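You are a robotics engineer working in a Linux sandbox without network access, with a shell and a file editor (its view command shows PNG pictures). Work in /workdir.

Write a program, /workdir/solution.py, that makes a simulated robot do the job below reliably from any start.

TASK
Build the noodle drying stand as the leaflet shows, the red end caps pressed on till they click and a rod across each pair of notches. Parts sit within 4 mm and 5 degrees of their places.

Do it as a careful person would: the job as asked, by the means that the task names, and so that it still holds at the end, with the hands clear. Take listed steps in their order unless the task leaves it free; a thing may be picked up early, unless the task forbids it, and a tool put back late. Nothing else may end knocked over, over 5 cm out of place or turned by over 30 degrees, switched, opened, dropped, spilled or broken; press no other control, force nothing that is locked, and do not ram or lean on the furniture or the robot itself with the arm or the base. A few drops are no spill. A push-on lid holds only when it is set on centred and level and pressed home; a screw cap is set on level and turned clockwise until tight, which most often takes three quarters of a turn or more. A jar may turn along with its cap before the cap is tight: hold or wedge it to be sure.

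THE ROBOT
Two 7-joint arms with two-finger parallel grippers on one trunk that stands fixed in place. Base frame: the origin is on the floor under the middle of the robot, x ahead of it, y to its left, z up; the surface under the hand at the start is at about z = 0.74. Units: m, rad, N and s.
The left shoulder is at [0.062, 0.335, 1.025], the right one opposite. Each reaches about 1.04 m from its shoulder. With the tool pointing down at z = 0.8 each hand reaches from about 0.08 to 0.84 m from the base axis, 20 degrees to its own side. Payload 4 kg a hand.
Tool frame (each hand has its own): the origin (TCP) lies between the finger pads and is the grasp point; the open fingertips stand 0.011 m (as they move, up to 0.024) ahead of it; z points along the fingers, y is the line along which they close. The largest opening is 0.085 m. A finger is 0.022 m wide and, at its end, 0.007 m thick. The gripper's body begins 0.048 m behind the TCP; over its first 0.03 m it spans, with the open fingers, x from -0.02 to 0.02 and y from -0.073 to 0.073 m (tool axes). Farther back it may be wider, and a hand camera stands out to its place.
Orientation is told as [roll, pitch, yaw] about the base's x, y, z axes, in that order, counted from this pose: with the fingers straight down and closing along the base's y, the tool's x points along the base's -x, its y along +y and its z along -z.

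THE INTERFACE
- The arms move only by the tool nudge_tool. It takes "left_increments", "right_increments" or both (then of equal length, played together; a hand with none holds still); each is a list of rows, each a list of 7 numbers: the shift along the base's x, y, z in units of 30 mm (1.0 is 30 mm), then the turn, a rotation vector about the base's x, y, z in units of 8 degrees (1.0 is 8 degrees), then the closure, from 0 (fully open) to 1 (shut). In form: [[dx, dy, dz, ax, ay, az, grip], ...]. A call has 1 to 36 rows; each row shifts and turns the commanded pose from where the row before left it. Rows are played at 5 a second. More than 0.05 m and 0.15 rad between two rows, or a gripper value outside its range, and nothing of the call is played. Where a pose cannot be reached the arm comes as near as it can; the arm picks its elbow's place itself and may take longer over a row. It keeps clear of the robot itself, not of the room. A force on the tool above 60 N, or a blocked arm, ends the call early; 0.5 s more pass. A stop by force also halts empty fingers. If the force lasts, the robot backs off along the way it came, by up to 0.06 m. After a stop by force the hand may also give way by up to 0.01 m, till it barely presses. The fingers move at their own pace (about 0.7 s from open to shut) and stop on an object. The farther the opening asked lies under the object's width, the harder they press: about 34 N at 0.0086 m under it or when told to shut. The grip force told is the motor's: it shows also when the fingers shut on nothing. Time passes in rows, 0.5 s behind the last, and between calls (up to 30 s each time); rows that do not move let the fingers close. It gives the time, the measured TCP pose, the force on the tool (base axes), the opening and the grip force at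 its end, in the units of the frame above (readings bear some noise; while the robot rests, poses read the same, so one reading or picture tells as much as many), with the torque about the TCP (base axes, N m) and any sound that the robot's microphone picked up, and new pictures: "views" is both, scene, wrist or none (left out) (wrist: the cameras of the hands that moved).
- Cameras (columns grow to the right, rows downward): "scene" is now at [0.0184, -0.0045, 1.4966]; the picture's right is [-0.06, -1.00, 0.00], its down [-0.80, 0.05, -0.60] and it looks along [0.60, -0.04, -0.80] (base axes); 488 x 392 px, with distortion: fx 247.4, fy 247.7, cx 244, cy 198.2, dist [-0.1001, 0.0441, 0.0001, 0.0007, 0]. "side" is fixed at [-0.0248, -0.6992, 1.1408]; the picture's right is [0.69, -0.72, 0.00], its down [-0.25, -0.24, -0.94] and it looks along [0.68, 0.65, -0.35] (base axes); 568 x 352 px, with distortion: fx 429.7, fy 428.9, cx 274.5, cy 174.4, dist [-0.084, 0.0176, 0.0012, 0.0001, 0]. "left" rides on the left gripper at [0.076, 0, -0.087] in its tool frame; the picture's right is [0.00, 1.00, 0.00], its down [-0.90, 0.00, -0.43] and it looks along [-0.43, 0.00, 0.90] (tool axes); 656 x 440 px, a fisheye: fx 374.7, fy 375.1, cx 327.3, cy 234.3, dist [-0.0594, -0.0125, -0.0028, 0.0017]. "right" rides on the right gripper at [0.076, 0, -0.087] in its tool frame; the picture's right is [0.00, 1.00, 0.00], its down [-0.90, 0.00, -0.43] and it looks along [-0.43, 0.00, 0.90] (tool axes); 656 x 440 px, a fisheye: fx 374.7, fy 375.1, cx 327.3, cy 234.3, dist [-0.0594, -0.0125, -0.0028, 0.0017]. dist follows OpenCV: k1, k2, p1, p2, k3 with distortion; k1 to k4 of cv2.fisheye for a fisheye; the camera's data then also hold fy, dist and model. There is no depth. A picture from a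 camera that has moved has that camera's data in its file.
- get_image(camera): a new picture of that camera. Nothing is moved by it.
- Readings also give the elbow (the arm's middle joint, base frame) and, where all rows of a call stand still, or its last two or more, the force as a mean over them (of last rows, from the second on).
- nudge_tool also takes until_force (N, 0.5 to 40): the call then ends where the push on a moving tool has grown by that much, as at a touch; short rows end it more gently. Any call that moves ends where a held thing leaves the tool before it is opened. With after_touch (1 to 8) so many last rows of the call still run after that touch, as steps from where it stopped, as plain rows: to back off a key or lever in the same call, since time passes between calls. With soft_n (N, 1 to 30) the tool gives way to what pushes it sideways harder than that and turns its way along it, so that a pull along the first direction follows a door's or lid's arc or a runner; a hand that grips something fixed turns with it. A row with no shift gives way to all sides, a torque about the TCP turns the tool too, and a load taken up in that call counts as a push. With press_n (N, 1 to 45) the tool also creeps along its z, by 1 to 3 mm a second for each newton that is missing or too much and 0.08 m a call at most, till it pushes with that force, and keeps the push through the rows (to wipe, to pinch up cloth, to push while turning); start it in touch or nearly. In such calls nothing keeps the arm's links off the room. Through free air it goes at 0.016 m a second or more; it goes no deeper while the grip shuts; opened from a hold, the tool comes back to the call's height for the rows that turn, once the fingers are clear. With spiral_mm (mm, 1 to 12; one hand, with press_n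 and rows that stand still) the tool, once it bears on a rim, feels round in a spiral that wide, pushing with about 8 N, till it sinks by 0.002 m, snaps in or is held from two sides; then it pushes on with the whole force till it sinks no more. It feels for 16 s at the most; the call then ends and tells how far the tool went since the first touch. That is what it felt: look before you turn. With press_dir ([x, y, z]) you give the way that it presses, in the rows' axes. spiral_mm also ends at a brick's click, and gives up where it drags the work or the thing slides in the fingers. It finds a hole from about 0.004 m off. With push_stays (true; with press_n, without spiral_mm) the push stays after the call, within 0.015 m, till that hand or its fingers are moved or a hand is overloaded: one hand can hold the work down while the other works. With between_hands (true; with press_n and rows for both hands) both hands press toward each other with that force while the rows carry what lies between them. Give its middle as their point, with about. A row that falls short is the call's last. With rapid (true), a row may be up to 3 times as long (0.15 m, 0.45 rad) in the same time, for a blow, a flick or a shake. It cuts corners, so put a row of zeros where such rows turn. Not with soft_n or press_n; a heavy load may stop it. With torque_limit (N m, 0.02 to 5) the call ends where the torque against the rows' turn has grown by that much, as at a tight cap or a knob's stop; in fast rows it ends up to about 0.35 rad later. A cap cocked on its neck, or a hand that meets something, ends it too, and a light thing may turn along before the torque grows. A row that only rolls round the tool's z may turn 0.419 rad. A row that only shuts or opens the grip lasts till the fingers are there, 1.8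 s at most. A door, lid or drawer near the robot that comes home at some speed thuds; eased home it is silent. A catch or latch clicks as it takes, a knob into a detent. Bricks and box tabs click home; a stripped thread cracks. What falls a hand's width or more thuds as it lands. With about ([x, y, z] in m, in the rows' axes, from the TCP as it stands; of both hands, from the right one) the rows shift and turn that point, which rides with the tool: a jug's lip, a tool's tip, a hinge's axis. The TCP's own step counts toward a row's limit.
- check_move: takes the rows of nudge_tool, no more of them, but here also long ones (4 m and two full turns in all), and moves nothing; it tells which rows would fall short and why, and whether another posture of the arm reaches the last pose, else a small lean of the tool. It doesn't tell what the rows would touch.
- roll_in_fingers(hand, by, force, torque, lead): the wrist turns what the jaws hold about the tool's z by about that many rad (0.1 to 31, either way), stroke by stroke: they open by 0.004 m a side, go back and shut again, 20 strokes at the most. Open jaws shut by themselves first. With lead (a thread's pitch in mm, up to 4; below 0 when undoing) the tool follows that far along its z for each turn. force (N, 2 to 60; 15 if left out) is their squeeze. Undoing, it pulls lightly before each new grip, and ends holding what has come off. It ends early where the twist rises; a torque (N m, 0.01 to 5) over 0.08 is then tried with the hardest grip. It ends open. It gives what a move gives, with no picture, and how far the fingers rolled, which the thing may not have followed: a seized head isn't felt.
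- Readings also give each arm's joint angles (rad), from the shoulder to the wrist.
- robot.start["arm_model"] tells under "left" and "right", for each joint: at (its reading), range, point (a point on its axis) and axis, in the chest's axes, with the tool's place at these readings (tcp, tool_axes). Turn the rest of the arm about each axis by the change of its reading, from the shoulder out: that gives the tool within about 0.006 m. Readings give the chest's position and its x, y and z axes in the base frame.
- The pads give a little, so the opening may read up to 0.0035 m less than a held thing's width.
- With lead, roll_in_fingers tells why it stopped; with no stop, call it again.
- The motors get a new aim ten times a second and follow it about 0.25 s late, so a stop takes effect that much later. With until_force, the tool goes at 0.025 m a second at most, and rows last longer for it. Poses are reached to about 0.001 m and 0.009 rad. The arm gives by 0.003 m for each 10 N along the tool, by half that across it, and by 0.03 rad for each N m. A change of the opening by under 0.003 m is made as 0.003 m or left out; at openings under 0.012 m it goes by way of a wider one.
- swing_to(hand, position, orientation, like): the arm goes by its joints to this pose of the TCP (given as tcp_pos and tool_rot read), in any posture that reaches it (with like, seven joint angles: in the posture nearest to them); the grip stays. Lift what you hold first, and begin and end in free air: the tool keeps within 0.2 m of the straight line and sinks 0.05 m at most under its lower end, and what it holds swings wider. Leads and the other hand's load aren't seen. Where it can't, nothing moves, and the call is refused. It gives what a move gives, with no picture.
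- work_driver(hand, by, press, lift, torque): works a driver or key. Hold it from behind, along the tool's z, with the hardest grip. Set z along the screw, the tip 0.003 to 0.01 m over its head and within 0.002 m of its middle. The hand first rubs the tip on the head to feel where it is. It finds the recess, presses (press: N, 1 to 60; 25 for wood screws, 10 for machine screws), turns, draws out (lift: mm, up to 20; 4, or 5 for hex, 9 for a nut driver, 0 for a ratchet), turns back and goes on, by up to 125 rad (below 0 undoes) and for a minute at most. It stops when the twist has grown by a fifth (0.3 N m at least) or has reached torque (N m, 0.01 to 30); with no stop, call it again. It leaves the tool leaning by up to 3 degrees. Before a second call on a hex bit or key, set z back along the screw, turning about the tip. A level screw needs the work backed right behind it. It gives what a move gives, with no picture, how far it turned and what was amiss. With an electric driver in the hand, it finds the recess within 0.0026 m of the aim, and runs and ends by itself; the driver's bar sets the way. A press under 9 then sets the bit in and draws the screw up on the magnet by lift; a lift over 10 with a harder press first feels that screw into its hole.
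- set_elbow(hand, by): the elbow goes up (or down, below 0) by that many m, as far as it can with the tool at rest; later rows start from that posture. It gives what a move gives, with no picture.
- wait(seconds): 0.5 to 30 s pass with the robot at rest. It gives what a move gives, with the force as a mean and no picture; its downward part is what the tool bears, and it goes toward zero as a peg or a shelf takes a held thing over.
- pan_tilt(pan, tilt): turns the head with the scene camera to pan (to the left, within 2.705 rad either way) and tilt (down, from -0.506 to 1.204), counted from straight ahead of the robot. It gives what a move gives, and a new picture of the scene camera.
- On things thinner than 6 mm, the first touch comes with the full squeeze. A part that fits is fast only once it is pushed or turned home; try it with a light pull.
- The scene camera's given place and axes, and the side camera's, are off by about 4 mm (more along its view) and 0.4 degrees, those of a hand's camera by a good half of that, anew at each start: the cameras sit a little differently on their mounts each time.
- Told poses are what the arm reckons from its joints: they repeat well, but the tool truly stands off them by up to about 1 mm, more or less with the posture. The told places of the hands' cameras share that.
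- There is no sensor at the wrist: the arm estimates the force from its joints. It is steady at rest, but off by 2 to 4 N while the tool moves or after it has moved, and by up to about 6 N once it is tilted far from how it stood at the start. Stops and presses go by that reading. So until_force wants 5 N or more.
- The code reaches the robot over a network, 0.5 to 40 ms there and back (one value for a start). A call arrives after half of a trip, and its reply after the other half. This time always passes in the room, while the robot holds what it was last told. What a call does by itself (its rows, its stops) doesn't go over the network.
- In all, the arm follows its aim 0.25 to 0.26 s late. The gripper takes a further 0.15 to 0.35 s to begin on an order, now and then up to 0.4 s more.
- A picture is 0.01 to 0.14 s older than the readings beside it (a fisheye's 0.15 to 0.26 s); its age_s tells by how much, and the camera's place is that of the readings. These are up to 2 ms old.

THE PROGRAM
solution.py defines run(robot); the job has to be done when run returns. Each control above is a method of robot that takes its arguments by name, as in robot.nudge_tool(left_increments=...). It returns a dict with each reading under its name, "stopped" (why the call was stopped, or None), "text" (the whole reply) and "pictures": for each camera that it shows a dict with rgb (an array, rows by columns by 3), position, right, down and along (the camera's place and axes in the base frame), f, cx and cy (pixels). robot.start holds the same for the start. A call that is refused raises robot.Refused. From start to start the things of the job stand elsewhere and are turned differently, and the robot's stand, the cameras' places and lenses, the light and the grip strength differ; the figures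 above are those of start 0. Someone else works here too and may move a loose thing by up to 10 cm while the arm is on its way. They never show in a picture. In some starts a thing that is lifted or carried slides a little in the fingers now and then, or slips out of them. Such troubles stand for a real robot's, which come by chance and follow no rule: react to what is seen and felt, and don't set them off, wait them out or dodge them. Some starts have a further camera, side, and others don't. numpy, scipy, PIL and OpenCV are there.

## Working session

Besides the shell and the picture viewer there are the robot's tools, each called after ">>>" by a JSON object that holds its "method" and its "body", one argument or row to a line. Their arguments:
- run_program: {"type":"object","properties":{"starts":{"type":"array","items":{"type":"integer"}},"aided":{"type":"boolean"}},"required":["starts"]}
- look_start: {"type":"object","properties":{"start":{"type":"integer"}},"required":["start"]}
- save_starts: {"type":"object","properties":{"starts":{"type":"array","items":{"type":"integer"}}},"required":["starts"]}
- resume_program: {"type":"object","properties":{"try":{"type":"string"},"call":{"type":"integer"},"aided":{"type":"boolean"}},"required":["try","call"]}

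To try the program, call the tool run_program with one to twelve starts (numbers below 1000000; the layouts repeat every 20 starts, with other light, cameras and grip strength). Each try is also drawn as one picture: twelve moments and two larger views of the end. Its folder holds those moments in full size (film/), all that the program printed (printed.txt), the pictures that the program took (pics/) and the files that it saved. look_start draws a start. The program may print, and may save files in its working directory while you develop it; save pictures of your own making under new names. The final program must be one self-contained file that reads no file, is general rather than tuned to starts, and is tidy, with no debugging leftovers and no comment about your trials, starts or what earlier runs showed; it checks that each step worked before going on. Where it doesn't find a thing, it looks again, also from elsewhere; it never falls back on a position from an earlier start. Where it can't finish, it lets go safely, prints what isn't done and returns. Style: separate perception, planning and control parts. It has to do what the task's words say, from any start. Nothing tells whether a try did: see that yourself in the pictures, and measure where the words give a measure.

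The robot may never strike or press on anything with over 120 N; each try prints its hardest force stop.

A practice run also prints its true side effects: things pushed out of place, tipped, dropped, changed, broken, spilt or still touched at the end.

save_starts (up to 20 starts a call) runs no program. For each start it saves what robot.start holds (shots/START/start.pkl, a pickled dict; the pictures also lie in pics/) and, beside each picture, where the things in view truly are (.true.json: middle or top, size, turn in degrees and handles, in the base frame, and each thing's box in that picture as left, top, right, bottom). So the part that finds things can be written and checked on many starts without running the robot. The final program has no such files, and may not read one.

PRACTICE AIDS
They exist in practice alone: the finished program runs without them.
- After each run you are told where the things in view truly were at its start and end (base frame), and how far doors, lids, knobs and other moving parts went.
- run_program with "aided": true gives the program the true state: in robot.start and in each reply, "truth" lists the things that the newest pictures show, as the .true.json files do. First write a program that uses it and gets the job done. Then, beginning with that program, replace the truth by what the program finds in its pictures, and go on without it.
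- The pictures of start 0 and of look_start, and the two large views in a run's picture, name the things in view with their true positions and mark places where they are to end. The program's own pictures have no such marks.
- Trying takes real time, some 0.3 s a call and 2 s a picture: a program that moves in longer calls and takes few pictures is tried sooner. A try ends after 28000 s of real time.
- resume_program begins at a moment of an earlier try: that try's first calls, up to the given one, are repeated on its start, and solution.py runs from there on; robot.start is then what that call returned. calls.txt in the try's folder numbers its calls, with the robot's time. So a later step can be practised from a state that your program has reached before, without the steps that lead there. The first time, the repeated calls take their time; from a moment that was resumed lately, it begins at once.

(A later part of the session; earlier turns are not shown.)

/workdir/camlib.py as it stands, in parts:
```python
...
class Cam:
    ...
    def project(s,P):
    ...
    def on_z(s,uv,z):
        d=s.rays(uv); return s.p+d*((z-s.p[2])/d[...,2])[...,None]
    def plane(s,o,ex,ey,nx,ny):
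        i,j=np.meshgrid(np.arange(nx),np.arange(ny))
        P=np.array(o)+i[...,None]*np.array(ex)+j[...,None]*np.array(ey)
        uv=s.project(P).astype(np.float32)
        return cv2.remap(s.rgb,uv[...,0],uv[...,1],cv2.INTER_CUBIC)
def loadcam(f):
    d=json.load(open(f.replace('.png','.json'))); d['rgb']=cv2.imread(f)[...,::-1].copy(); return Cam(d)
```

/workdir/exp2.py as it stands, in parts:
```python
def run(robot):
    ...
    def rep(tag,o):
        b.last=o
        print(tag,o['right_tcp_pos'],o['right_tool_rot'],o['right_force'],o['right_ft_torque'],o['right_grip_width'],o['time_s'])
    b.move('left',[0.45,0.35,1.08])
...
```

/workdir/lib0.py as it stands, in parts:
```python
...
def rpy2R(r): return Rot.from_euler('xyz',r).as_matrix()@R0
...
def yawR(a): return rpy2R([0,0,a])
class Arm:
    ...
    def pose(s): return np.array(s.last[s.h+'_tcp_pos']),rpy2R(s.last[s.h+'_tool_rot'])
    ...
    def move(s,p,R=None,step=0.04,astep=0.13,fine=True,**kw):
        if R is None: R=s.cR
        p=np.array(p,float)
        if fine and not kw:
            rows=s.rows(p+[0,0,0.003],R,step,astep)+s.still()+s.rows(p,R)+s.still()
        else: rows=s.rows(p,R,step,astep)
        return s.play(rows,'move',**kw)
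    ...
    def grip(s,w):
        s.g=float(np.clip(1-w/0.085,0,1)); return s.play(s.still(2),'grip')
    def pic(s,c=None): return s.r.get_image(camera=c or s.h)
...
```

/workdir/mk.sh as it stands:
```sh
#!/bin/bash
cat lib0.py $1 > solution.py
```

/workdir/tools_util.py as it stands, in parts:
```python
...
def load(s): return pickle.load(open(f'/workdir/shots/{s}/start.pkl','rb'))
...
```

View /workdir/tmp/a.png

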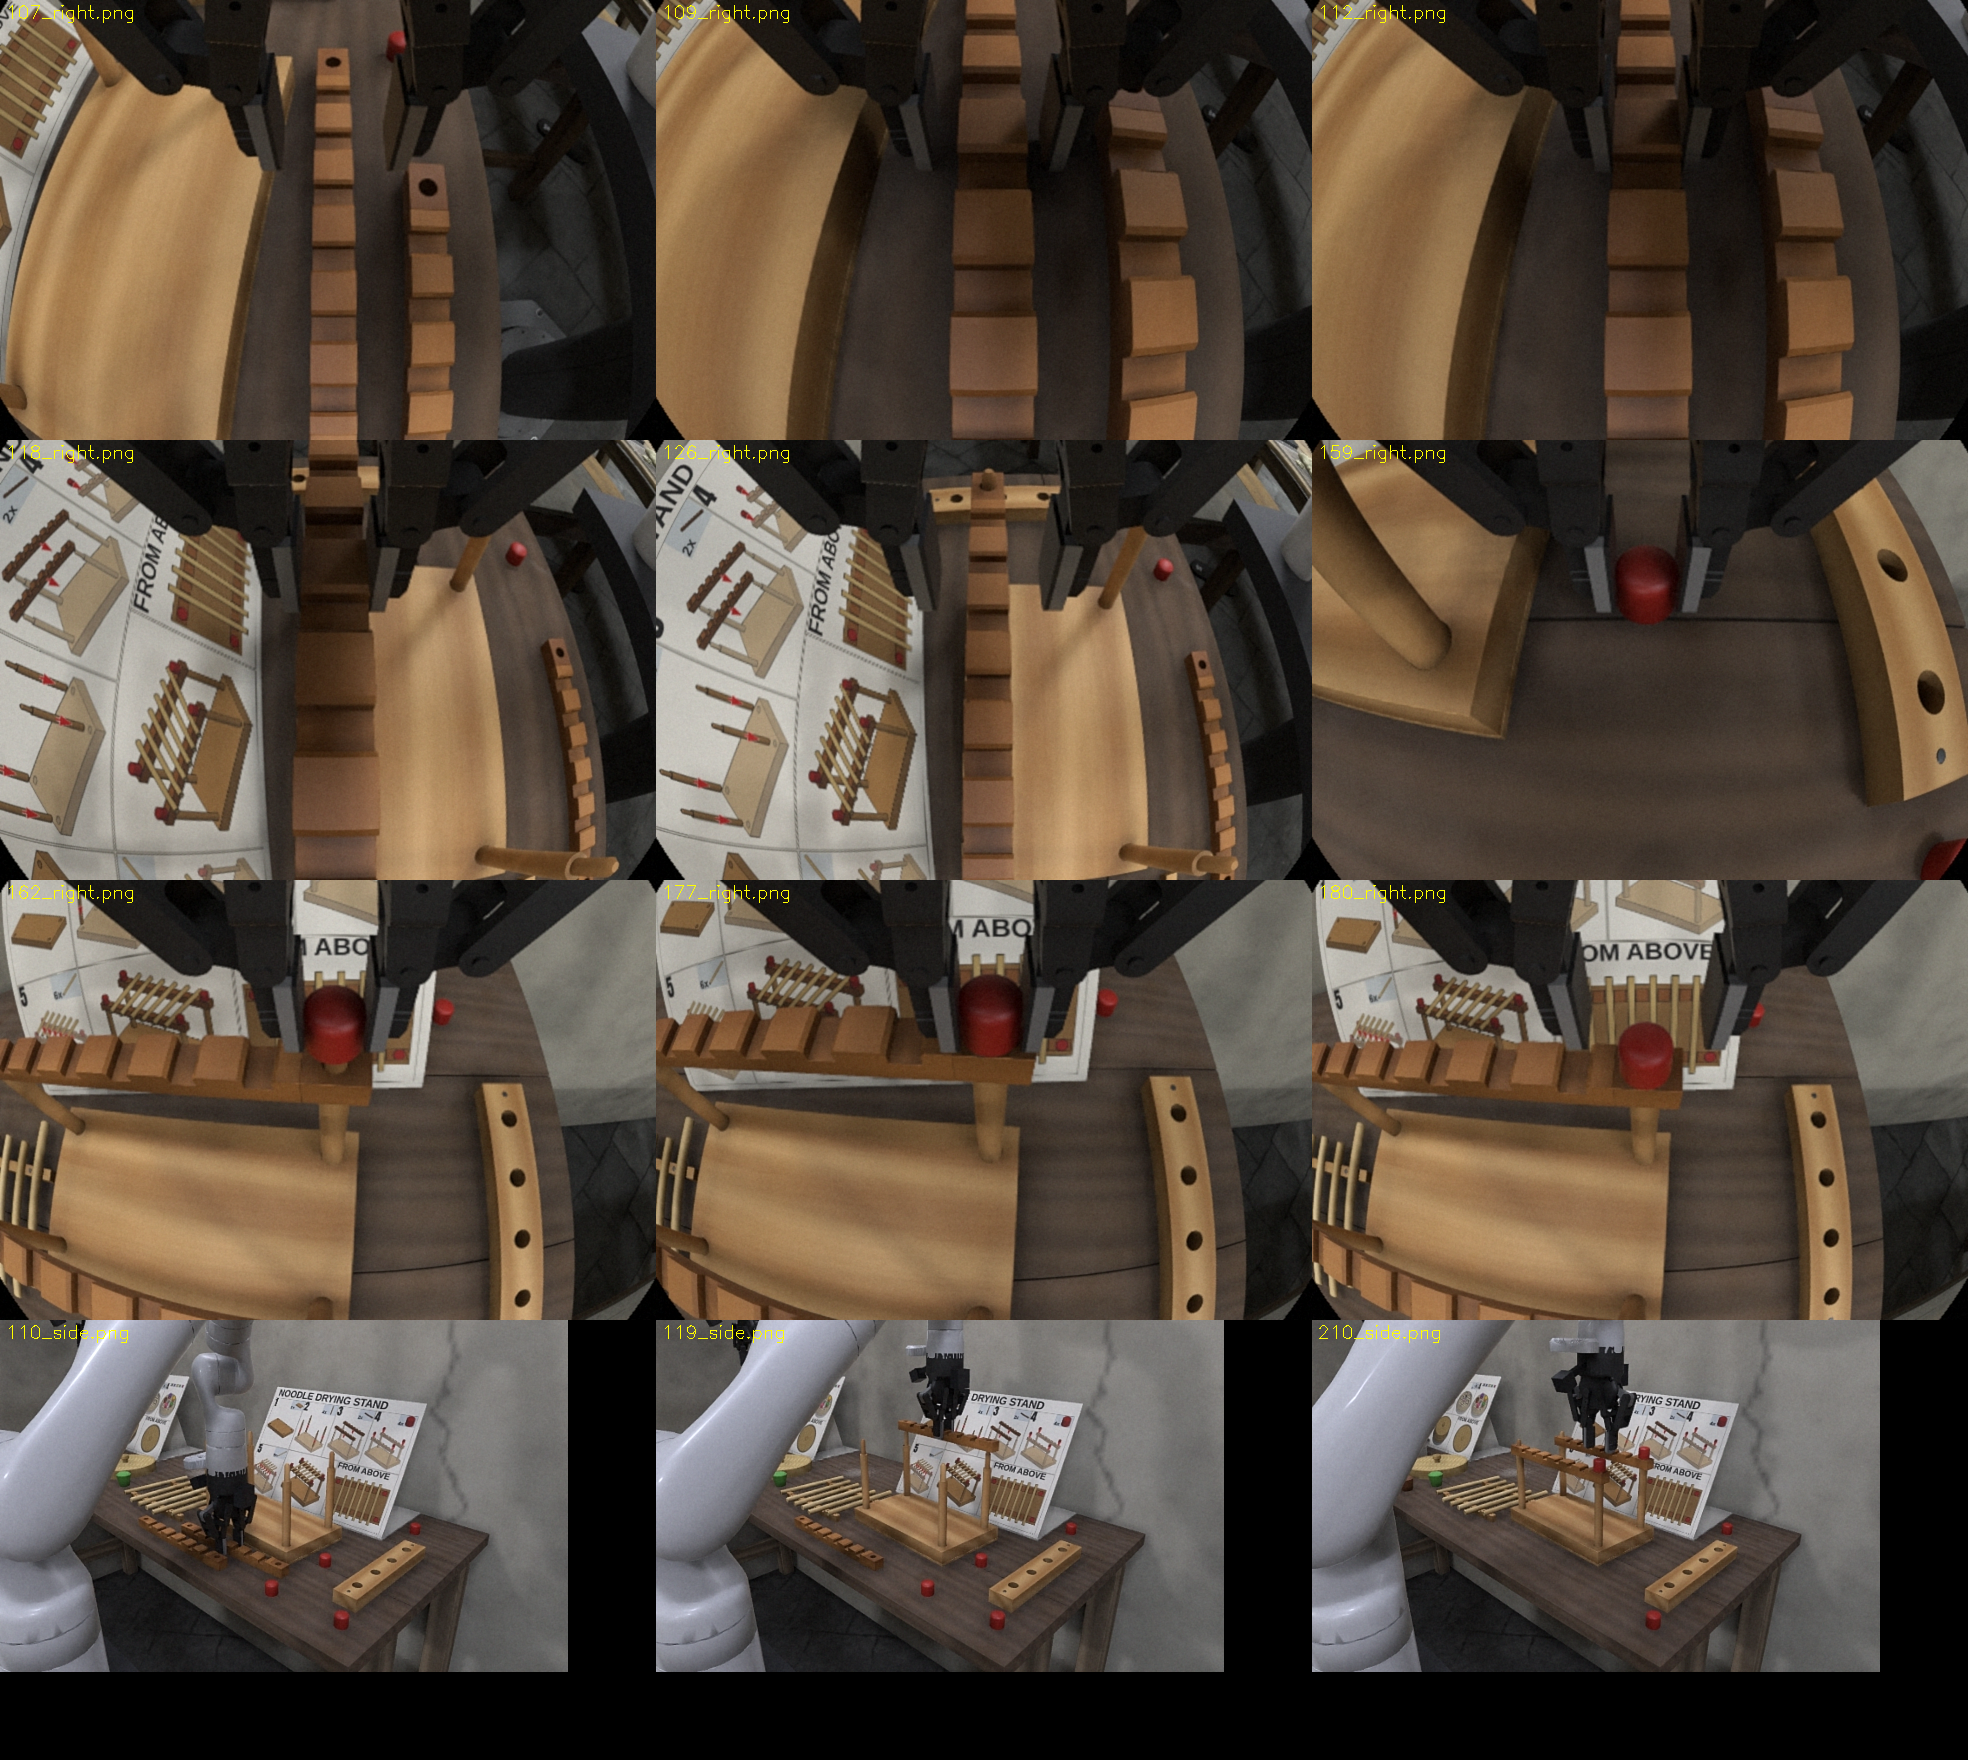

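```bash
cd /workdir; cat > exp5.py <<'E'
def run(robot):
    L=Arm(robot,'left');a=Arm(robot,'right')
    a.move([0.45,-0.25,1.05])
    L.move([0.45,0.15,1.08])
    L.move([0.47,0.05,1.08],rpy2R([-1.35,0,0]))
    log=[]
    for y in (0,-np.pi/4,-np.pi/2,-np.pi*0.75,-np.pi,-np.pi*1.25,-np.pi*1.5):
        a.move([0.50,-0.20,1.02],yawR(y))
        if abs(np.sin(2*y))>0.5: continue
        for w in ((0.085,0.05,0.036,0.016,0) if abs(y+np.pi/2)<0.1 else (0.036,)):
            a.grip(w); o=L.pic()
            log.append((o['pictures']['left'],a.pose(),w))
    pickle.dump(log,open('hand.pkl','wb'))
    print(robot.check_move(right_increments=[[0,0,0,0,0,-10,0],[20,0,0,0,0,0,0]]))
E
./mk.sh exp5.py
```

```text
(no output)
```

>>> {"method": "run_program", "body": {
  "starts": [0]
}}

```text
start 0: the program ran to its end; ended at 34 s after 27 calls; force stops 0; side effects: none; picture: runs/007_start0/film.png
truly, at the start (base frame, m): wooden base middle [0.576, -0.102, 0.755], turned -93.0 degrees; post middle [0.658, -0.387, 0.831], turned -90.0 degrees; post middle [0.603, -0.387, 0.831], turned -90.0 degrees; post middle [0.548, -0.387, 0.831], turned -90.0 degrees; post middle [0.493, -0.387, 0.831], turned -90.0 degrees; notched rail middle [0.455, -0.122, 0.75], turned -87.0 degrees; notched rail middle [0.403, -0.025, 0.75], turned -90.0 degrees; noodle rod middle [0.555, 0.085, 0.758], turned -90.0 degrees; noodle rod middle [0.529, 0.119, 0.758], turned -91.0 degrees; noodle rod middle [0.533, 0.156, 0.758], turned -90.0 degrees; noodle rod middle [0.533, 0.19, 0.758], turned -90.0 degrees; noodle rod middle [0.533, 0.228, 0.758], turned -90.0 degrees; noodle rod middle [0.562, 0.31, 0.746], turned -95.0 degrees; red end cap middle [0.784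, -0.343, 0.751], turned -34.0 degrees; red end cap middle [0.543, -0.286, 0.751], turned 85.0 degrees; red end cap middle [0.409, -0.278, 0.751], turned -101.0 degrees
truly, at the end (base frame, m): wooden base middle [0.576, -0.102, 0.755], turned -93.0 degrees; post middle [0.658, -0.387, 0.831], turned -90.0 degrees; post middle [0.603, -0.387, 0.831], turned -90.0 degrees; post middle [0.548, -0.387, 0.831], turned -90.0 degrees; post middle [0.493, -0.387, 0.831], turned -90.0 degrees; notched rail middle [0.455, -0.122, 0.75], turned -87.0 degrees; notched rail middle [0.403, -0.025, 0.75], turned -90.0 degrees; noodle rod middle [0.555, 0.085, 0.758], turned -90.0 degrees; noodle rod middle [0.529, 0.119, 0.758], turned -91.0 degrees; noodle rod middle [0.533, 0.156, 0.758], turned -90.0 degrees; noodle rod middle [0.533, 0.19, 0.758], turned -90.0 degrees; noodle rod middle [0.533, 0.228, 0.758], turned -90.0 degrees; noodle rod middle [0.562, 0.31, 0.746], turned -95.0 degrees; red end cap middle [0.784, -0.343, 0.751], turned -34.0 degrees; red end cap middle [0.543, -0.286, 0.751], turned 85.0 degrees; red end cap middle [0.409, -0.278, 0.751], turned -101.0 degrees
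0.4 -0.3  0.2] [0. 0. 0.] F [-0.9, -1.0, -1.0] T [0.21, -0.16, 0.01] w 0.0369 0.0  
  12.3 right move [0.5001, -0.1995, 1.0198] [-0.004, 0.0, -0.784] err [ 0.1  0.5 -0.2] [-3.  3.  1.] F [0.1, 0.7, -1.0] T [0.0, 0.03, 0.21] w 0.0369 0.1  
  14.8 right move [0.4998, -0.1995, 1.0195] [-0.002, 0.0, -1.573] err [-0.2  0.5 -0.5] [ 0.  2. -2.] F [-0.2, 0.0, -0.3] T [-0.02, 0.05, 0.05] w 0.0369 0.0  
  16.3 right grip [0.4998, -0.1995, 1.0195] [-0.002, 0.0, -1.573] err [-0.2  0.5 -0.5] [ 0.  2. -2.] F [-0.2, 0.0, -0.3] T [-0.02, 0.06, 0.06] w 0.0851 0.1  
  17.9 right grip [0.4998, -0.1995, 1.0195] [-0.002, 0.0, -1.573] err [-0.2  0.5 -0.5] [ 0.  2. -2.] F [-0.2, -0.1, -0.3] T [-0.02, 0.06, 0.06] w 0.0503 0.1  
  19.2 right grip [0.4998, -0.1995, 1.0195] [-0.002, 0.0, -1.573] err [-0.2  0.5 -0.5] [ 0.  2. -2.] F [-0.2, 0.0, -0.3] T [-0.03, 0.05, 0.06] w 0.0365 0.2  
  20.7 right grip [0.4998, -0.1995, 1.0195] [-0.002, 0.0, -1.573] err [-0.2  0.5 -0.5] [ 0.  2. -2.] F [-0.2, 0.0, -0.4] T [-0.02, 0.06, 0.06] w 0.0163 0.1  
  22.0 right grip [0.4998, -0.1995, 1.0195] [-0.002, 0.0, -1.573] err [-0.2  0.5 -0.5] [ 0.  2. -2.] F [-0.2, 0.0, -0.4] T [-0.02, 0.06, 0.06] w 0.0 24.4  
  24.5 right move [0.5001, -0.1999, 1.02] [0.0, -0.002, -2.36] err [0.1 0.1 0. ] [-1.  1. -4.] F [-0.1, -0.4, -1.7] T [0.08, 0.08, 0.08] w 0.0 24.6  
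  27.0 right move [0.5004, -0.1999, 1.019] [0.0, 0.002, -3.14] err [ 0.4  0.1 -1. ] [ 0. -2.  2.] F [-0.5, 0.1, -0.5] T [0.02, -0.05, 0.18] w 0.0 24.1  
  28.5 right grip [0.5004, -0.1999, 1.019] [0.0, 0.002, -3.14] err [ 0.4  0.1 -1. ] [ 0. -2.  2.] F [-0.5, -0.1, -0.5] T [0.03, -0.06, 0.19] w 0.0359 0.0  
  31.0 right move [0.4993, -0.2002, 1.019] [-0.002, 0.0, 2.356] err [-0.7 -0.2 -1. ] [ 1. -1. -0.] F [-0.9, -0.9, -1.8] T [0.16, -0.06, 0.19] w 0.0359 0.1  
  33.5 right move [0.4996, -0.1997, 1.0195] [-0.004, 0.0, 1.571] err [-0.4  0.3 -0.5] [ 0. -4.  0.] F [-1.2, 1.1, -0.6] T [-0.08, -0.14, 0.03] w 0.0359 0.1  
  34.4 right grip [0.4996, -0.1997, 1.0195] [-0.004, 0.0, 1.571] err [-0.4  0.3 -0.5] [ 0. -4.  0.] F [-1.2, 1.0, -0.6] T [-0.08, -0.14, 0.03] w 0.0359 0.1  
{'stopped': None, 'text': 'right hand would fall short: row 2 (row 2: joint 7 at its end (1 is at the shoulder); short by 0.386 m and 0.0 rad; no clear posture reaches the last pose from here)', 'right hand would fall short': 'row 2 (row 2: joint 7 at its end (1 is at the shoulder); short by 0.386 m and 0.0 rad; no clear posture reaches the last pose from here)', 'pictures': {}}
```

```bash
cd /workdir; cat > m3.py <<'E'
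from camlib import *
import pickle
log=pickle.load(open('runs/007_start0/hand.pkl','rb'))
ims=[]
res=0.0005
for d,(p,R),w in log:
    c=Cam(d)
    im=c.plane(p+[0.12,0,0.24],[-res,0,0],[0,0,-res],480,560)
    im=(255*(im/255.)**0.6).astype(np.uint8)
    for k in range(0,560,20): im[k,::4]=(255,0,0) if k==480 else (0,160,255) if k%100!=80 else (255,255,0)
    for k in range(0,480,20): im[::4,k]=(255,0,0) if k==240 else (0,160,255) if k%100!=40 else (255,255,0)
    cv2.putText(im,str(w),(5,20),0,0.7,(255,255,0),2)
    ims.append(im)
print(c.p,len(ims))
cv2.imwrite('tmp/a.png',np.vstack([np.hstack(ims[:4]),np.hstack(ims[4:8])])[...,::-1])
E
python3 m3.py
```

```text
[0.3938 0.1344 1.1003] 8
```

View /workdir/tmp/a.png

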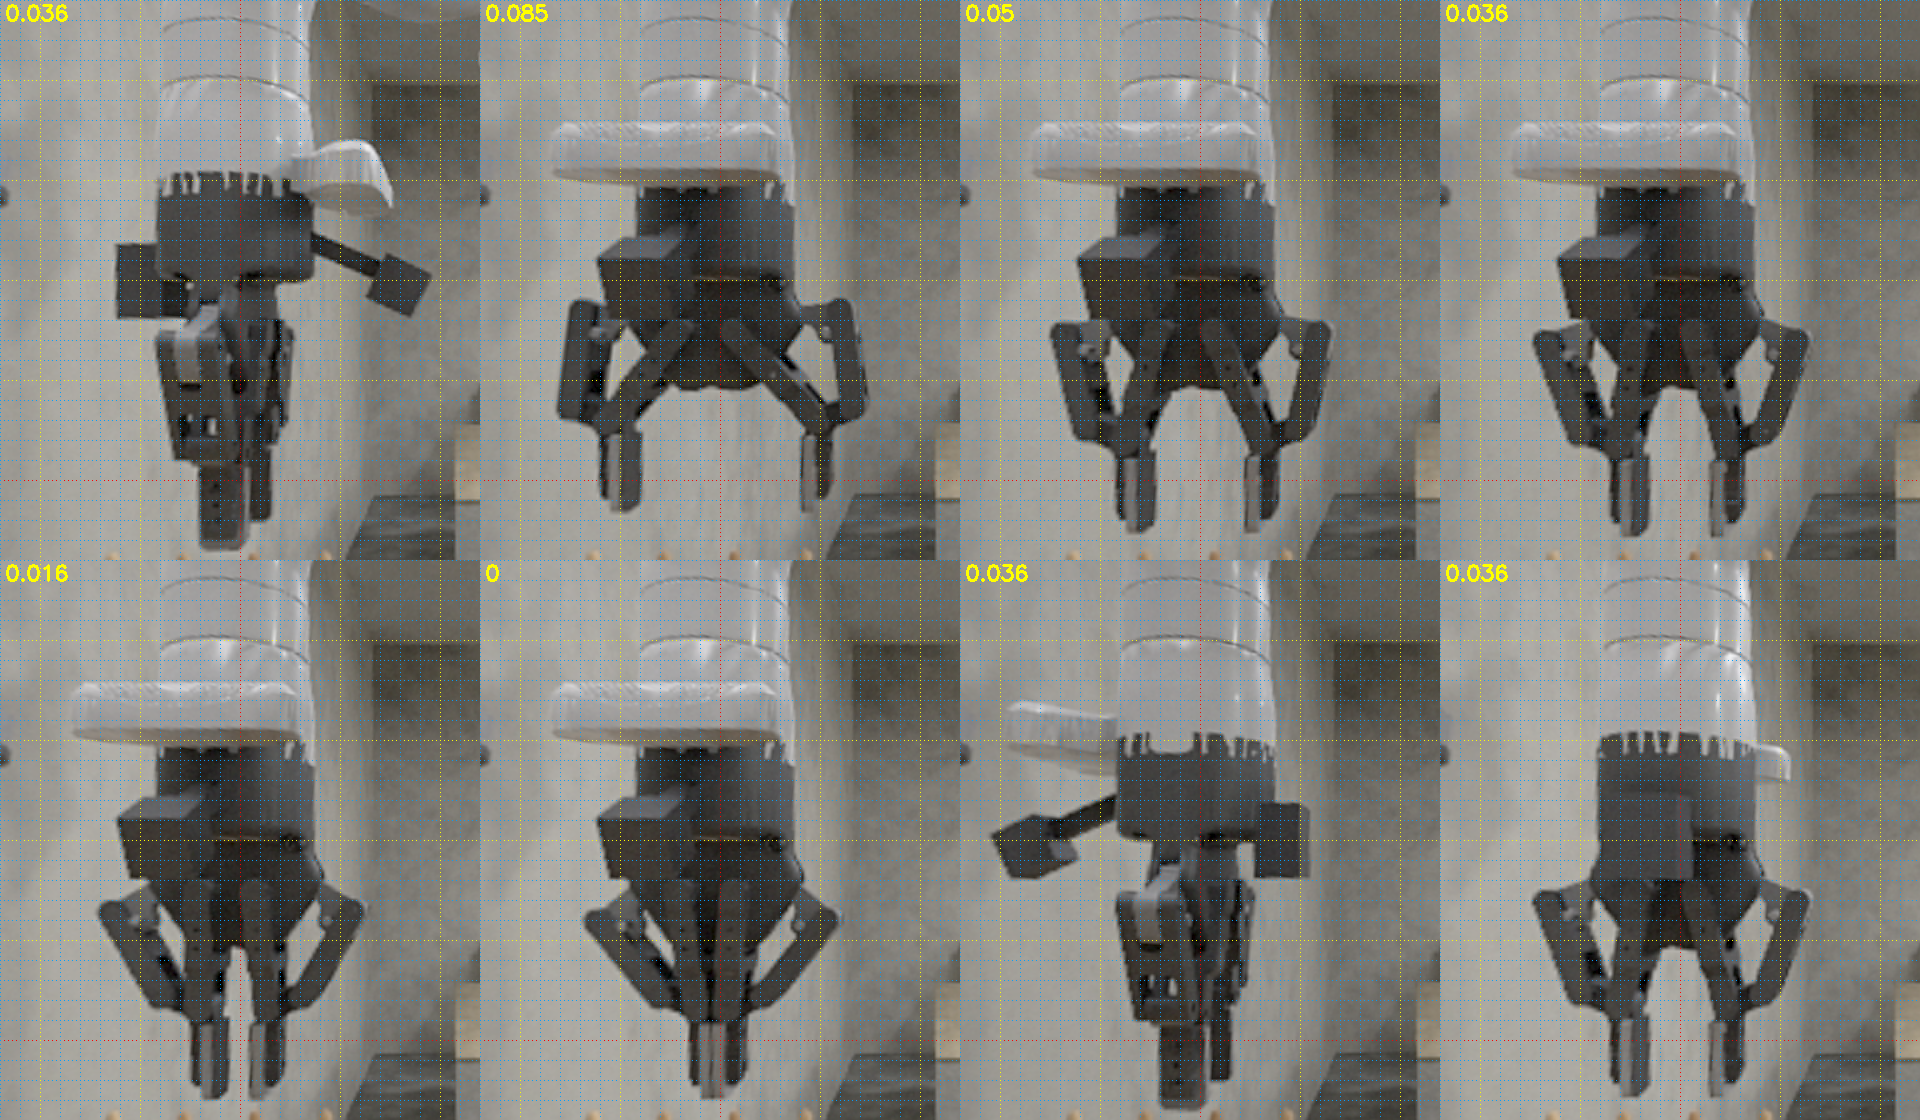

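```bash
cd /workdir; cat > m4.py <<'E'
from camlib import *
c=loadcam('runs/003_start0/pics/003_right.png')
for x,y in ((298,613),(1108,603)):
    print(c.on_z([655-x/2.2,439-y/2.2],0.742))
c=loadcam('runs/006_start0/pics/210_side.png')
res=0.0005
ims=[]
for y in (-0.295,):
    im=c.plane([0.62,y,1.05],[res,0,0],[0,0,-res],640,700)
    for k in range(0,700,20): im[k,::4]=(255,255,0) if k%100==0 else (0,160,255)
    for k in range(0,640,20): im[::4,k]=(255,255,0) if k%100==60 else (0,160,255)
    ims.append(im)
c=loadcam('runs/005_start0/pics/005_right.png')
im=c.plane([0.95,-0.1,0.74],[0,-res,0],[-res,0,0],800,700)
for k in range(0,700,20): im[k,::4]=(255,255,0) if k%100==0 else (0,160,255)
for k in range(0,800,20): im[::4,k]=(255,255,0) if k%100==0 else (0,160,255)
ims.append(im)
cv2.imwrite('tmp/a.png',np.hstack(ims)[...,::-1])
E
python3 m4.py
```

```text
[0.69339298 0.11067714 0.742     ]
[ 0.701814   -0.31186917  0.742     ]
```

View /workdir/tmp/a.png

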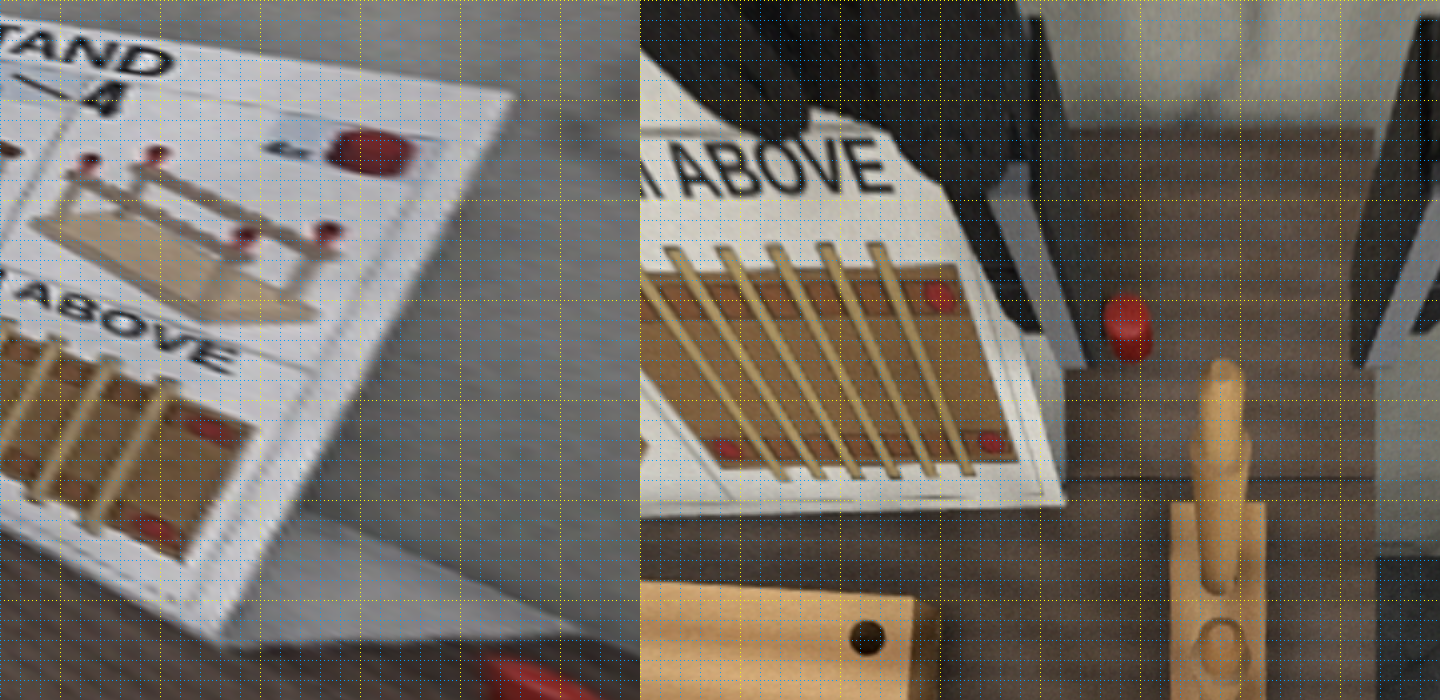

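```bash
cd /workdir; cat > exp6.py <<'E'
import numpy as np, cv2, pickle, copy
from scipy.spatial.transform import Rotation as Rot
from scipy.optimize import least_squares
from scipy import ndimage as ndi
R0=np.diag([-1.,1.,-1.])
def rpy2R(r): return Rot.from_euler('xyz',r).as_matrix()@R0
class W:
    things=[]; log=[]; held=None
def note(o,tag):
    T=o.get('truth')
    if T is None: return
    new=[(t['name'],tuple(t['centre']),t['yaw'],t['tilt']) for t in T]
    old=W.things
    ch=[n for n in new if not any(m[0]==n[0] and np.abs(np.subtract(m[1],n[1])).max()<0.0025 and abs(m[3]-n[3])<3 for m in old)]
    gone=[m for m in old if not any(m[0]==n[0] and np.abs(np.subtract(m[1],n[1])).max()<0.0025 and abs(m[3]-n[3])<3 for n in new)]
    keep=[m for m in gone if not any(n[0]==m[0] for n in ch)]
    W.things=new+keep
    s=''
    for n in ch:
        s+=f'\n        {n}'
        if W.held is not None and W.held[1]==n[0]:
            p,R=W.held[0].pose(); s+=' rel '+str(np.round((np.array(n[1])-p)@R*1e3,1))
    print(tag+s)
def things(name): return [t for t in W.things if t[0]==name]
class Arm:
    def __init__(s,robot,h):
        s.r=robot; s.h=h; s.last=robot.start; s.g=0.; s.e=np.zeros(3); s.sync()
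    def pose(s): return np.array(s.last[s.h+'_tcp_pos']),rpy2R(s.last[s.h+'_tool_rot'])
    def sync(s): s.cp,s.cR=s.pose()
    def rows(s,p,e,step=0.04):
        p=np.array(p,float); e=np.array(e,float); p0=s.cp.copy(); e0=s.e.copy()
        n=int(max(1,np.ceil(np.linalg.norm(p-p0)/step),np.ceil(np.linalg.norm(e-e0)/0.12))); out=[]
        for i in range(1,n+1):
            q=p0+(p-p0)*i/n; R=rpy2R(e0+(e-e0)*i/n)
            out.append([float(v) for v in [*(q-s.cp)/0.03,*Rot.from_matrix(R@s.cR.T).as_rotvec()/np.radians(8),s.g]]); s.cp=q; s.cR=R
        s.e=e; return out
    def play(s,rows,tag='',**kw):
        while rows:
            s.last=o=s.r.nudge_tool(**{s.h+'_increments':rows[:36]},**kw); rows=rows[36:]
            if o['stopped']: break
        h=s.h; p,R=s.pose()
        extra=[l for l in o['text'].split('\n') if not l.startswith(('left_','right_','chest','head','time_s','truth','pictures','right joints allow','left joints allow','stopped in'))]
        note(o,f"{o['time_s']:6.1f} {h} {tag} {o[h+'_tcp_pos']} err {np.round((p-s.cp)*1e3,1)} F {o[h+'_force']} w {o[h+'_grip_width']} {(o['stopped'] or '')[:90]} {extra or ''}")
        if o['stopped'] or 'press_n' in kw or np.linalg.norm(p-s.cp)>0.0015: s.sync()
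        return o
    def still(s,n=1): return [[0,0,0,0,0,0,s.g]]*n
    def move(s,p,e=None,step=0.04,tag='move'):
        if e is None: e=s.e
        p=np.array(p,float)
        for i in range(2):
            s.play(s.rows(p+[0,0,0.003],e,step)+s.still()+s.rows(p,e)+s.still(),tag)
            if np.linalg.norm(s.pose()[0]-p)<0.0015: break
    def down(s,d,f=8): return s.play(s.rows(s.cp-[0,0,d],s.e,0.004),'down',until_force=f)
    def grip(s,w):
        s.g=float(np.clip(1-w/0.085,0,1)); return s.play(s.still(2),'grip')
    def up(s,z): s.move([s.cp[0],s.cp[1],z],tag='up')
    def pic(s,tag,c=None):
        o=s.r.get_image(camera=c or s.h); d=o['pictures'][c or s.h]
        W.log.append(dict(tag=tag,cam=c or s.h,pic=d,truth=o.get('truth'),pose=s.pose(),w=s.last[s.h+'_grip_width']))
        note(o,'   pic '+tag); return Cam(d)
E
sed -n '2,/^def loadcam/p' camlib.py | head -n -1 >> exp6.py
cat >> exp6.py <<'E'
def sample(c,P,img):
    uv=c.project(P).astype(np.float32)
    return ndi.map_coordinates(img,[uv[...,1],uv[...,0]],order=1,mode='nearest')
def hole(c,p,r):
    g=c.rgb.astype(np.float32)[...,0]
    res=0.0003;n=80
    i,j=np.meshgrid(np.arange(-n,n+1),np.arange(-n,n+1),indexing='ij')
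    uv=c.project(p)
    if not(16<uv[0]<640 and 16<uv[1]<424): return None
    im=sample(c,p+np.stack([i*res,j*res,0*i],-1),g)
    k=int(r*1.5/res); a,b=np.mgrid[-k:k+1,-k:k+1]; T=(np.hypot(a,b)*res>r).astype(np.float32)
    m=cv2.matchTemplate(im.astype(np.float32),T,cv2.TM_CCOEFF_NORMED); q=np.unravel_index(m.argmax(),m.shape)
    if m.max()<0.85: return None
    p=p+np.array([q[0]+k-n,q[1]+k-n,0])*res
    for it in range(2):
        th=np.linspace(0,2*np.pi,48,endpoint=False); e=np.stack([np.cos(th),np.sin(th),0*th],-1)
        rr=r+np.arange(-0.003,0.00301,0.0001)
        pr=sample(c,p+e[:,None]*rr[None,:,None],g)
        lo=pr[:,:8].mean(1,keepdims=True); hi=pr[:,-8:].mean(1,keepdims=True)
        fr=np.clip((pr-lo)/np.maximum(hi-lo,1),0,1); re=rr[-1]+0.00005-fr.sum(1)*0.0001
        A=np.c_[e[:,:2],np.ones(48)]; x=np.linalg.lstsq(A,re,rcond=None)[0]
        p=p+[x[0],x[1],0]
    return p if np.std(A@x-re)<0.0003 else None
def bp(b,u,v,z=None): return np.array([b[0]+u*np.cos(b[3])-v*np.sin(b[3]),b[1]+u*np.sin(b[3])+v*np.cos(b[3]),b[2] if z is None else z])
UV=((0.06,0.122),(-0.06,0.122),(0.06,-0.122),(-0.06,-0.122))
def corr(c,x):
    c=copy.copy(c); c.p=c.p+x[:3]@c.R; c.R=Rot.from_rotvec(x[3:6]).as_matrix().T@c.R; return c
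def wrap(d): return np.radians((d+90+90)%180-90)
def tbase():
    t=things('wooden base')[0]; return np.array([t[1][0],t[1][1],0.77,wrap(t[2])])
def calib(a):
    b0=tbase(); obs=[]; cams=[]
    for d,e in (((0,0,0.93),(0,0,0)),((0,0,0.95),(0.45,0,0)),((0,0,0.95),(-0.45,0,0)),((-0.05,0,0.95),(0,-0.4,0)),((0,0,1.06),(0,0,0)),((0,0.0,0.98),(0,0,-1.57)),((0,0,0.98),(0,0,-3.14))):
        a.move([b0[0]+d[0],b0[1]+d[1],d[2]],e); c=a.pic('calib'); cams.append(c)
        for k,uv in enumerate(UV):
            h=hole(c,bp(b0,*uv),0.0082)
            if h is not None: obs.append((len(cams)-1,k,c.project(h)))
    def res(x):
        cs=[corr(c,x) for c in cams]
        return np.concatenate([cs[i].project(bp(x[6:],*UV[k]))-uv for i,k,uv in obs]+[x[:3]/0.003*0.2,x[3:6]/0.004*0.2])
    r=least_squares(res,np.r_[np.zeros(6),b0],x_scale=1e-3)
    print('CALIB',a.h,len(obs),np.round(r.x*1e3,2).tolist(),r.fun.std(),b0)
    a.x=r.x[:6]; a.move([b0[0],b0[1],1.06],(0,0,0)); return r.x[6:]
def pick(a,name,sel,pose,w,lookz):
    for i in range(3):
        t=sel(); p,e=pose(t)
        a.grip(w); a.move([p[0],p[1],1.0],e); a.pic('high '+name)
        a.move([p[0],p[1],lookz],e); a.pic('look '+name)
        t2=sel()
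        if np.abs(np.subtract(t2[1],t[1])).max()>0.002: print('MOVED',t,t2); a.up(1.0); continue
        a.move(p+[0,0,0.03],e); a.down(0.03)
        t2=sel()
        if np.abs(np.subtract(t2[1],t[1])).max()>0.002: print('MOVED LATE',t,t2); a.up(1.0); continue
        a.grip(0); W.held=(a,name); a.pic('grasp '+name); return t
def inhand(a,name):
    p,R=a.pose(); return min(things(name),key=lambda t:np.linalg.norm(np.array(t[1])-p))
def job(robot):
    L=Arm(robot,'left');a=Arm(robot,'right'); note(robot.start,'start')
    a.move([0.42,-0.45,1.10]); calib(L); L.move([0.40,0.45,1.10]); b=calib(a)
    P=sorted(things('post'),key=lambda t:-t[1][0]); m=np.mean([t[1] for t in P],0)
    a.move([m[0],m[1]+0.15,0.97],(0,0,-1.57)); a.pic('holder'); a.move([m[0],m[1]+0.12,1.0],(-0.3,0,0)); a.pic('holder')
    for t0,uv in zip(P,UV):
        pick(a,'post',lambda:min(things('post'),key=lambda t:np.linalg.norm(np.subtract(t[1],t0[1]))),lambda t:(np.array([t[1][0],t[1][1],0.885]),(0,0,0)),0.04,0.96)
        a.up(0.94); a.move([a.cp[0],a.cp[1]+0.07,0.94]); a.pic('held post')
        if np.abs(tbase()-b)[:2].max()>0.002: print('BASE MOVED',b,tbase()); b=tbase()
        h=bp(b,*uv,0.94); a.move([h[0],a.cp[1],0.94]); a.move(h-[0,0.025,0]); a.pic('held post')
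        if a.last['right_grip_width']<0.005: print('LOST post'); a.pic('lost','scene'); W.held=None; a.up(1.0); a.pic('lost'); continue
        a.move(h); a.down(0.07); a.pic('set post'); a.grip(0.04); W.held=None; a.up(0.99); a.pic('done post')
    for u in (0.06,-0.06):
        def sel():
            T=[t for t in things('notched rail') if t[1][2]<0.8]; return min(T,key=lambda t:t[1][0])
        def pose(t): return np.array([t[1][0],t[1][1],0.768]),(0,0,wrap(t[2])-np.pi/2)
        t=sel(); a.move([t[1][0],t[1][1],1.0],(0,0,0)); a.move([t[1][0]+0.01,t[1][1],0.96],(0,0,0)); a.pic('survey rail'); a.up(1.0)
        pick(a,'notched rail',sel,pose,0.034,0.90)
        a.up(0.80); a.pic('held rail'); a.up(0.975); b2=tbase()
        if np.abs(b2-b)[:2].max()>0.002: print('BASE MOVED',b,b2); b=b2
        a.move(bp(b,u,0,0.975),(0,0,b[3]-np.pi/2)); a.move(bp(b,u,0,0.96)); a.pic('held rail')
        if a.last['right_grip_width']<0.005: print('LOST rail'); a.pic('lost','scene'); W.held=None; a.up(1.0); a.pic('lost'); continue
        a.down(0.05); a.grip(0.036); W.held=None; a.up(1.0); a.move(bp(b,0,0,1.04),(0,0,0)); a.pic('done rail')
    for uv in UV:
        def sel():
            T=[t for t in things('red end cap') if t[1][2]<0.8]; return min(T,key=lambda t:t[1][0]) if T else None
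        a.move(bp(b,-0.03,-0.25,1.04),(0,0,0)); a.pic('survey cap')
        if sel() is None: break
        def pose(t): 
            near=t[1][1]>b[1]-0.25 and t[1][0]>b[0]-0.13
            return np.array([t[1][0],t[1][1]-(0.005 if near else 0),0.767]),((0,-0.3,-1.57-3.14) if near else (0,0,0))
        def pose(t):
            near=t[1][1]>b[1]-0.27 and t[1][0]>b[0]-0.15
            return np.array([t[1][0],t[1][1]-(0.005 if near else 0),0.768]),((0,-0.33,1.57-2*np.pi) if near else (0,0,0))
        t=pick(a,'red end cap',sel,pose,0.036,0.84)
        a.up(0.80); a.pic('held cap'); a.up(0.99)
        if a.last['right_grip_width']<0.005: print('LOST cap'); a.pic('lost','scene'); W.held=None; a.pic('lost'); continue
        d=pose(t)[0]-t[1]; d[2]=0
        a.move(bp(b,*uv,0.99)+d); a.move(bp(b,*uv,0.965)+d); a.pic('held cap')
        if a.last['right_grip_width']<0.005: print('LOST cap'); a.pic('lost','scene'); W.held=None; a.pic('lost'); continue
        a.down(0.025,7); a.grip(0.036); W.held=None; a.up(0.99); a.move(bp(b,*uv,0.99),(0,0,0)); a.pic('set cap'); a.grip(0)
        a.move(bp(b,*uv,0.972)); a.down(0.015,6)
        for f in (12,20,30,40,45):
            o=a.play(a.still(6),f'press {f}',press_n=f)
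            if 'snap' in o['text'] or 'click' in o['text']: print('SNAP',f); break
        a.up(1.02); a.pic('done cap')
    a.move([0.42,-0.45,1.10],(0,0,0)); a=L
    for v in (-0.09,-0.054,-0.018,0.018,0.054,0.09):
        a.move(bp(b,-0.03,0.30,1.02),(0,0,0)); a.pic('survey rod')
        def sel():
            T=[t for t in things('noodle rod') if t[1][2]<0.8]; return max(T,key=lambda t:t[1][1])
        def pose(t): return np.array([t[1][0],t[1][1],max(0.7655,t[1][2]+0.014)]),(0,0,wrap(t[2]))
        t=pick(a,'noodle rod',sel,pose,0.028,0.86)
        a.up(0.81); a.pic('held rod'); a.up(0.98)
        a.move(bp(b,0,v,0.98),(0,0,b[3])); a.move(bp(b,0,v,0.95)); a.pic('held rod')
        if a.last['left_grip_width']<0.005: print('LOST rod'); a.pic('lost','scene'); W.held=None; a.up(1.0); a.pic('lost'); continue
        a.down(0.035,6); a.grip(0.024); W.held=None; a.up(1.02); a.pic('done rod')
    a.pic('end','scene')
def run(robot):
    try: job(robot)
    finally: pickle.dump(W.log,open('log.pkl','wb'))
E
cp exp6.py solution.py
```

```text
(no output)
```

>>> {"method": "run_program", "body": {
  "starts": [0],
  "aided": true
}}

```text
start 0: the program crashed; ended at 6 s after 5 calls; force stops 0; side effects: none; picture: runs/008_start0/film.png
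truly, at the start (base frame, m): wooden base middle [0.576, -0.102, 0.755], turned -93.0 degrees; post middle [0.658, -0.387, 0.831], turned -90.0 degrees; post middle [0.603, -0.387, 0.831], turned -90.0 degrees; post middle [0.548, -0.387, 0.831], turned -90.0 degrees; post middle [0.493, -0.387, 0.831], turned -90.0 degrees; notched rail middle [0.455, -0.122, 0.75], turned -87.0 degrees; notched rail middle [0.403, -0.025, 0.75], turned -90.0 degrees; noodle rod middle [0.555, 0.085, 0.758], turned -90.0 degrees; noodle rod middle [0.529, 0.119, 0.758], turned -91.0 degrees; noodle rod middle [0.533, 0.156, 0.758], turned -90.0 degrees; noodle rod middle [0.533, 0.19, 0.758], turned -90.0 degrees; noodle rod middle [0.533, 0.228, 0.758], turned -90.0 degrees; noodle rod middle [0.562, 0.31, 0.746], turned -95.0 degrees; red end cap middle [0.784, -0.343, 0.751], turned -34.0 degrees; red end cap middle [0.543, -0.286, 0.751], turned 85.0 degrees; red end cap middle [0.409, -0.278, 0.751], turned -101.0 degrees
truly, at the end (base frame, m): wooden base middle [0.576, -0.102, 0.755], turned -93.0 degrees; post middle [0.658, -0.387, 0.831], turned -90.0 degrees; post middle [0.603, -0.387, 0.831], turned -90.0 degrees; post middle [0.548, -0.387, 0.831], turned -90.0 degrees; post middle [0.493, -0.387, 0.831], turned -90.0 degrees; notched rail middle [0.455, -0.122, 0.75], turned -87.0 degrees; notched rail middle [0.403, -0.025, 0.75], turned -90.0 degrees; noodle rod middle [0.555, 0.085, 0.758], turned -90.0 degrees; noodle rod middle [0.529, 0.119, 0.758], turned -91.0 degrees; noodle rod middle [0.533, 0.156, 0.758], turned -90.0 degrees; noodle rod middle [0.533, 0.19, 0.758], turned -90.0 degrees; noodle rod middle [0.533, 0.228, 0.758], turned -90.0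 degrees; noodle rod middle [0.562, 0.31, 0.746], turned -95.0 degrees; red end cap middle [0.784, -0.343, 0.751], turned -34.0 degrees; red end cap middle [0.543, -0.286, 0.751], turned 85.0 degrees; red end cap middle [0.409, -0.278, 0.751], turned -101.0 degrees
post', (0.603, -0.387, 0.831), -90.0, 0)
        ('post', (0.548, -0.387, 0.831), -90.0, 0)
        ('post', (0.493, -0.387, 0.831), -90.0, 0)
        ('notched rail', (0.455, -0.122, 0.75), -87.0, 0)
        ('notched rail', (0.403, -0.025, 0.75), -90.0, 0)
        ('noodle rod', (0.555, 0.085, 0.758), -90.0, 90)
        ('noodle rod', (0.529, 0.119, 0.758), -91.0, 90)
        ('noodle rod', (0.533, 0.156, 0.758), -90.0, 90)
        ('noodle rod', (0.533, 0.19, 0.758), -90.0, 90)
        ('noodle rod', (0.533, 0.228, 0.758), -90.0, 90)
        ('noodle rod', (0.562, 0.31, 0.746), -95.0, 90)
        ('red end cap', (0.784, -0.343, 0.751), -34.0, 0)
        ('red end cap', (0.543, -0.286, 0.751), 85.0, 0)
        ('red end cap', (0.409, -0.278, 0.751), -101.0, 0)
   2.1 right move [0.4195, -0.45, 1.1001] err [-0.5  0.   0.1] F [-0.8, 0.1, -0.5] w 0.0851  
   4.7 left move [0.5759, -0.1023, 0.9297] err [-0.1 -0.3 -0.3] F [0.0, 0.5, 0.8] w 0.0851  
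   pic calib
   5.9 left move [0.5755, -0.1017, 0.937] err [ -0.5   0.3 -13. ] F [0.8, -0.3, 1.2] w 0.0851  ['left hand out of reach, approached as far as the arm can: row 2 (row 2: joint 4 at its end (1 is at the shoulder); short by 0.004 m and 0.087 rad)']
Traceback (most recent call last):
  File "solution.py", line 217, in run
    try: job(robot)
         ~~~^^^^^^^
  File "solution.py", line 160, in job
    a.move([0.42,-0.45,1.10]); calib(L); L.move([0.40,0.45,1.10]); b=calib(a)
                               ~~~~~^^^
  File "solution.py", line 135, in calib
    a.move([b0[0]+d[0],b0[1]+d[1],d[2]],e); c=a.pic('calib'); cams.append(c)
    ~~~~~~^^^^^^^^^^^^^^^^^^^^^^^^^^^^^^^^
  File "solution.py", line 51, in move
    s.play(s.rows(p+[0,0,0.003],e,step)+s.still()+s.rows(p,e)+s.still(),tag)
    ~~~~~~^^^^^^^^^^^^^^^^^^^^^^^^^^^^^^^^^^^^^^^^^^^^^^^^^^^^^^^^^^^^^^^^^^
  File "solution.py", line 39, in play
    s.last=o=s.r.nudge_tool(**{s.h+'_increments':rows[:36]},**kw); rows=rows[36:]
             ~~~~~~~~~~~~~~^^^^^^^^^^^^^^^^^^^^^^^^^^^^^^^^^^^^^^
Refused: row 1 steps farther than a row can; nothing moved
```

```bash
cd /workdir; python3 - <<'E'
s=open('exp6.py').read()
s=s.replace("a.move([0.42,-0.45,1.10]); calib(L); L.move([0.40,0.45,1.10]); b=calib(a)","L.move([0.40,0.45,1.10]); b=calib(a)")
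s=s.replace("a.move(bp(b,0,v,0.98),(0,0,b[3])); a.move(bp(b,0,v,0.95)); a.pic('held rod')","a.move(bp(b,0,v+0.006,0.98),(-0.4,0,b[3])); a.move(bp(b,0,v+0.006,0.95)); a.pic('held rod')")
s=s.replace("    def sync(s): s.cp,s.cR=s.pose()","""    def sync(s):
        s.cp,s.cR=s.pose(); e=np.array(s.last[s.h+'_tool_rot'])
        if np.abs((e-s.e+np.pi)%(2*np.pi)-np.pi).max()>0.03: s.e=s.e+(e-s.e+np.pi)%(2*np.pi)-np.pi""")
s=s.replace("/0.12)","/0.11)")
s=s.replace("(0,0,0.95),(0.45,0,0)),((0,0,0.95),(-0.45,0,0))","(0,0,0.95),(0.45,0,0)),((0,0,0.95),(-0.3,0,0))")
open('exp6.py','w').write(s)
E
cp exp6.py solution.py
```

```text
(no output)
```

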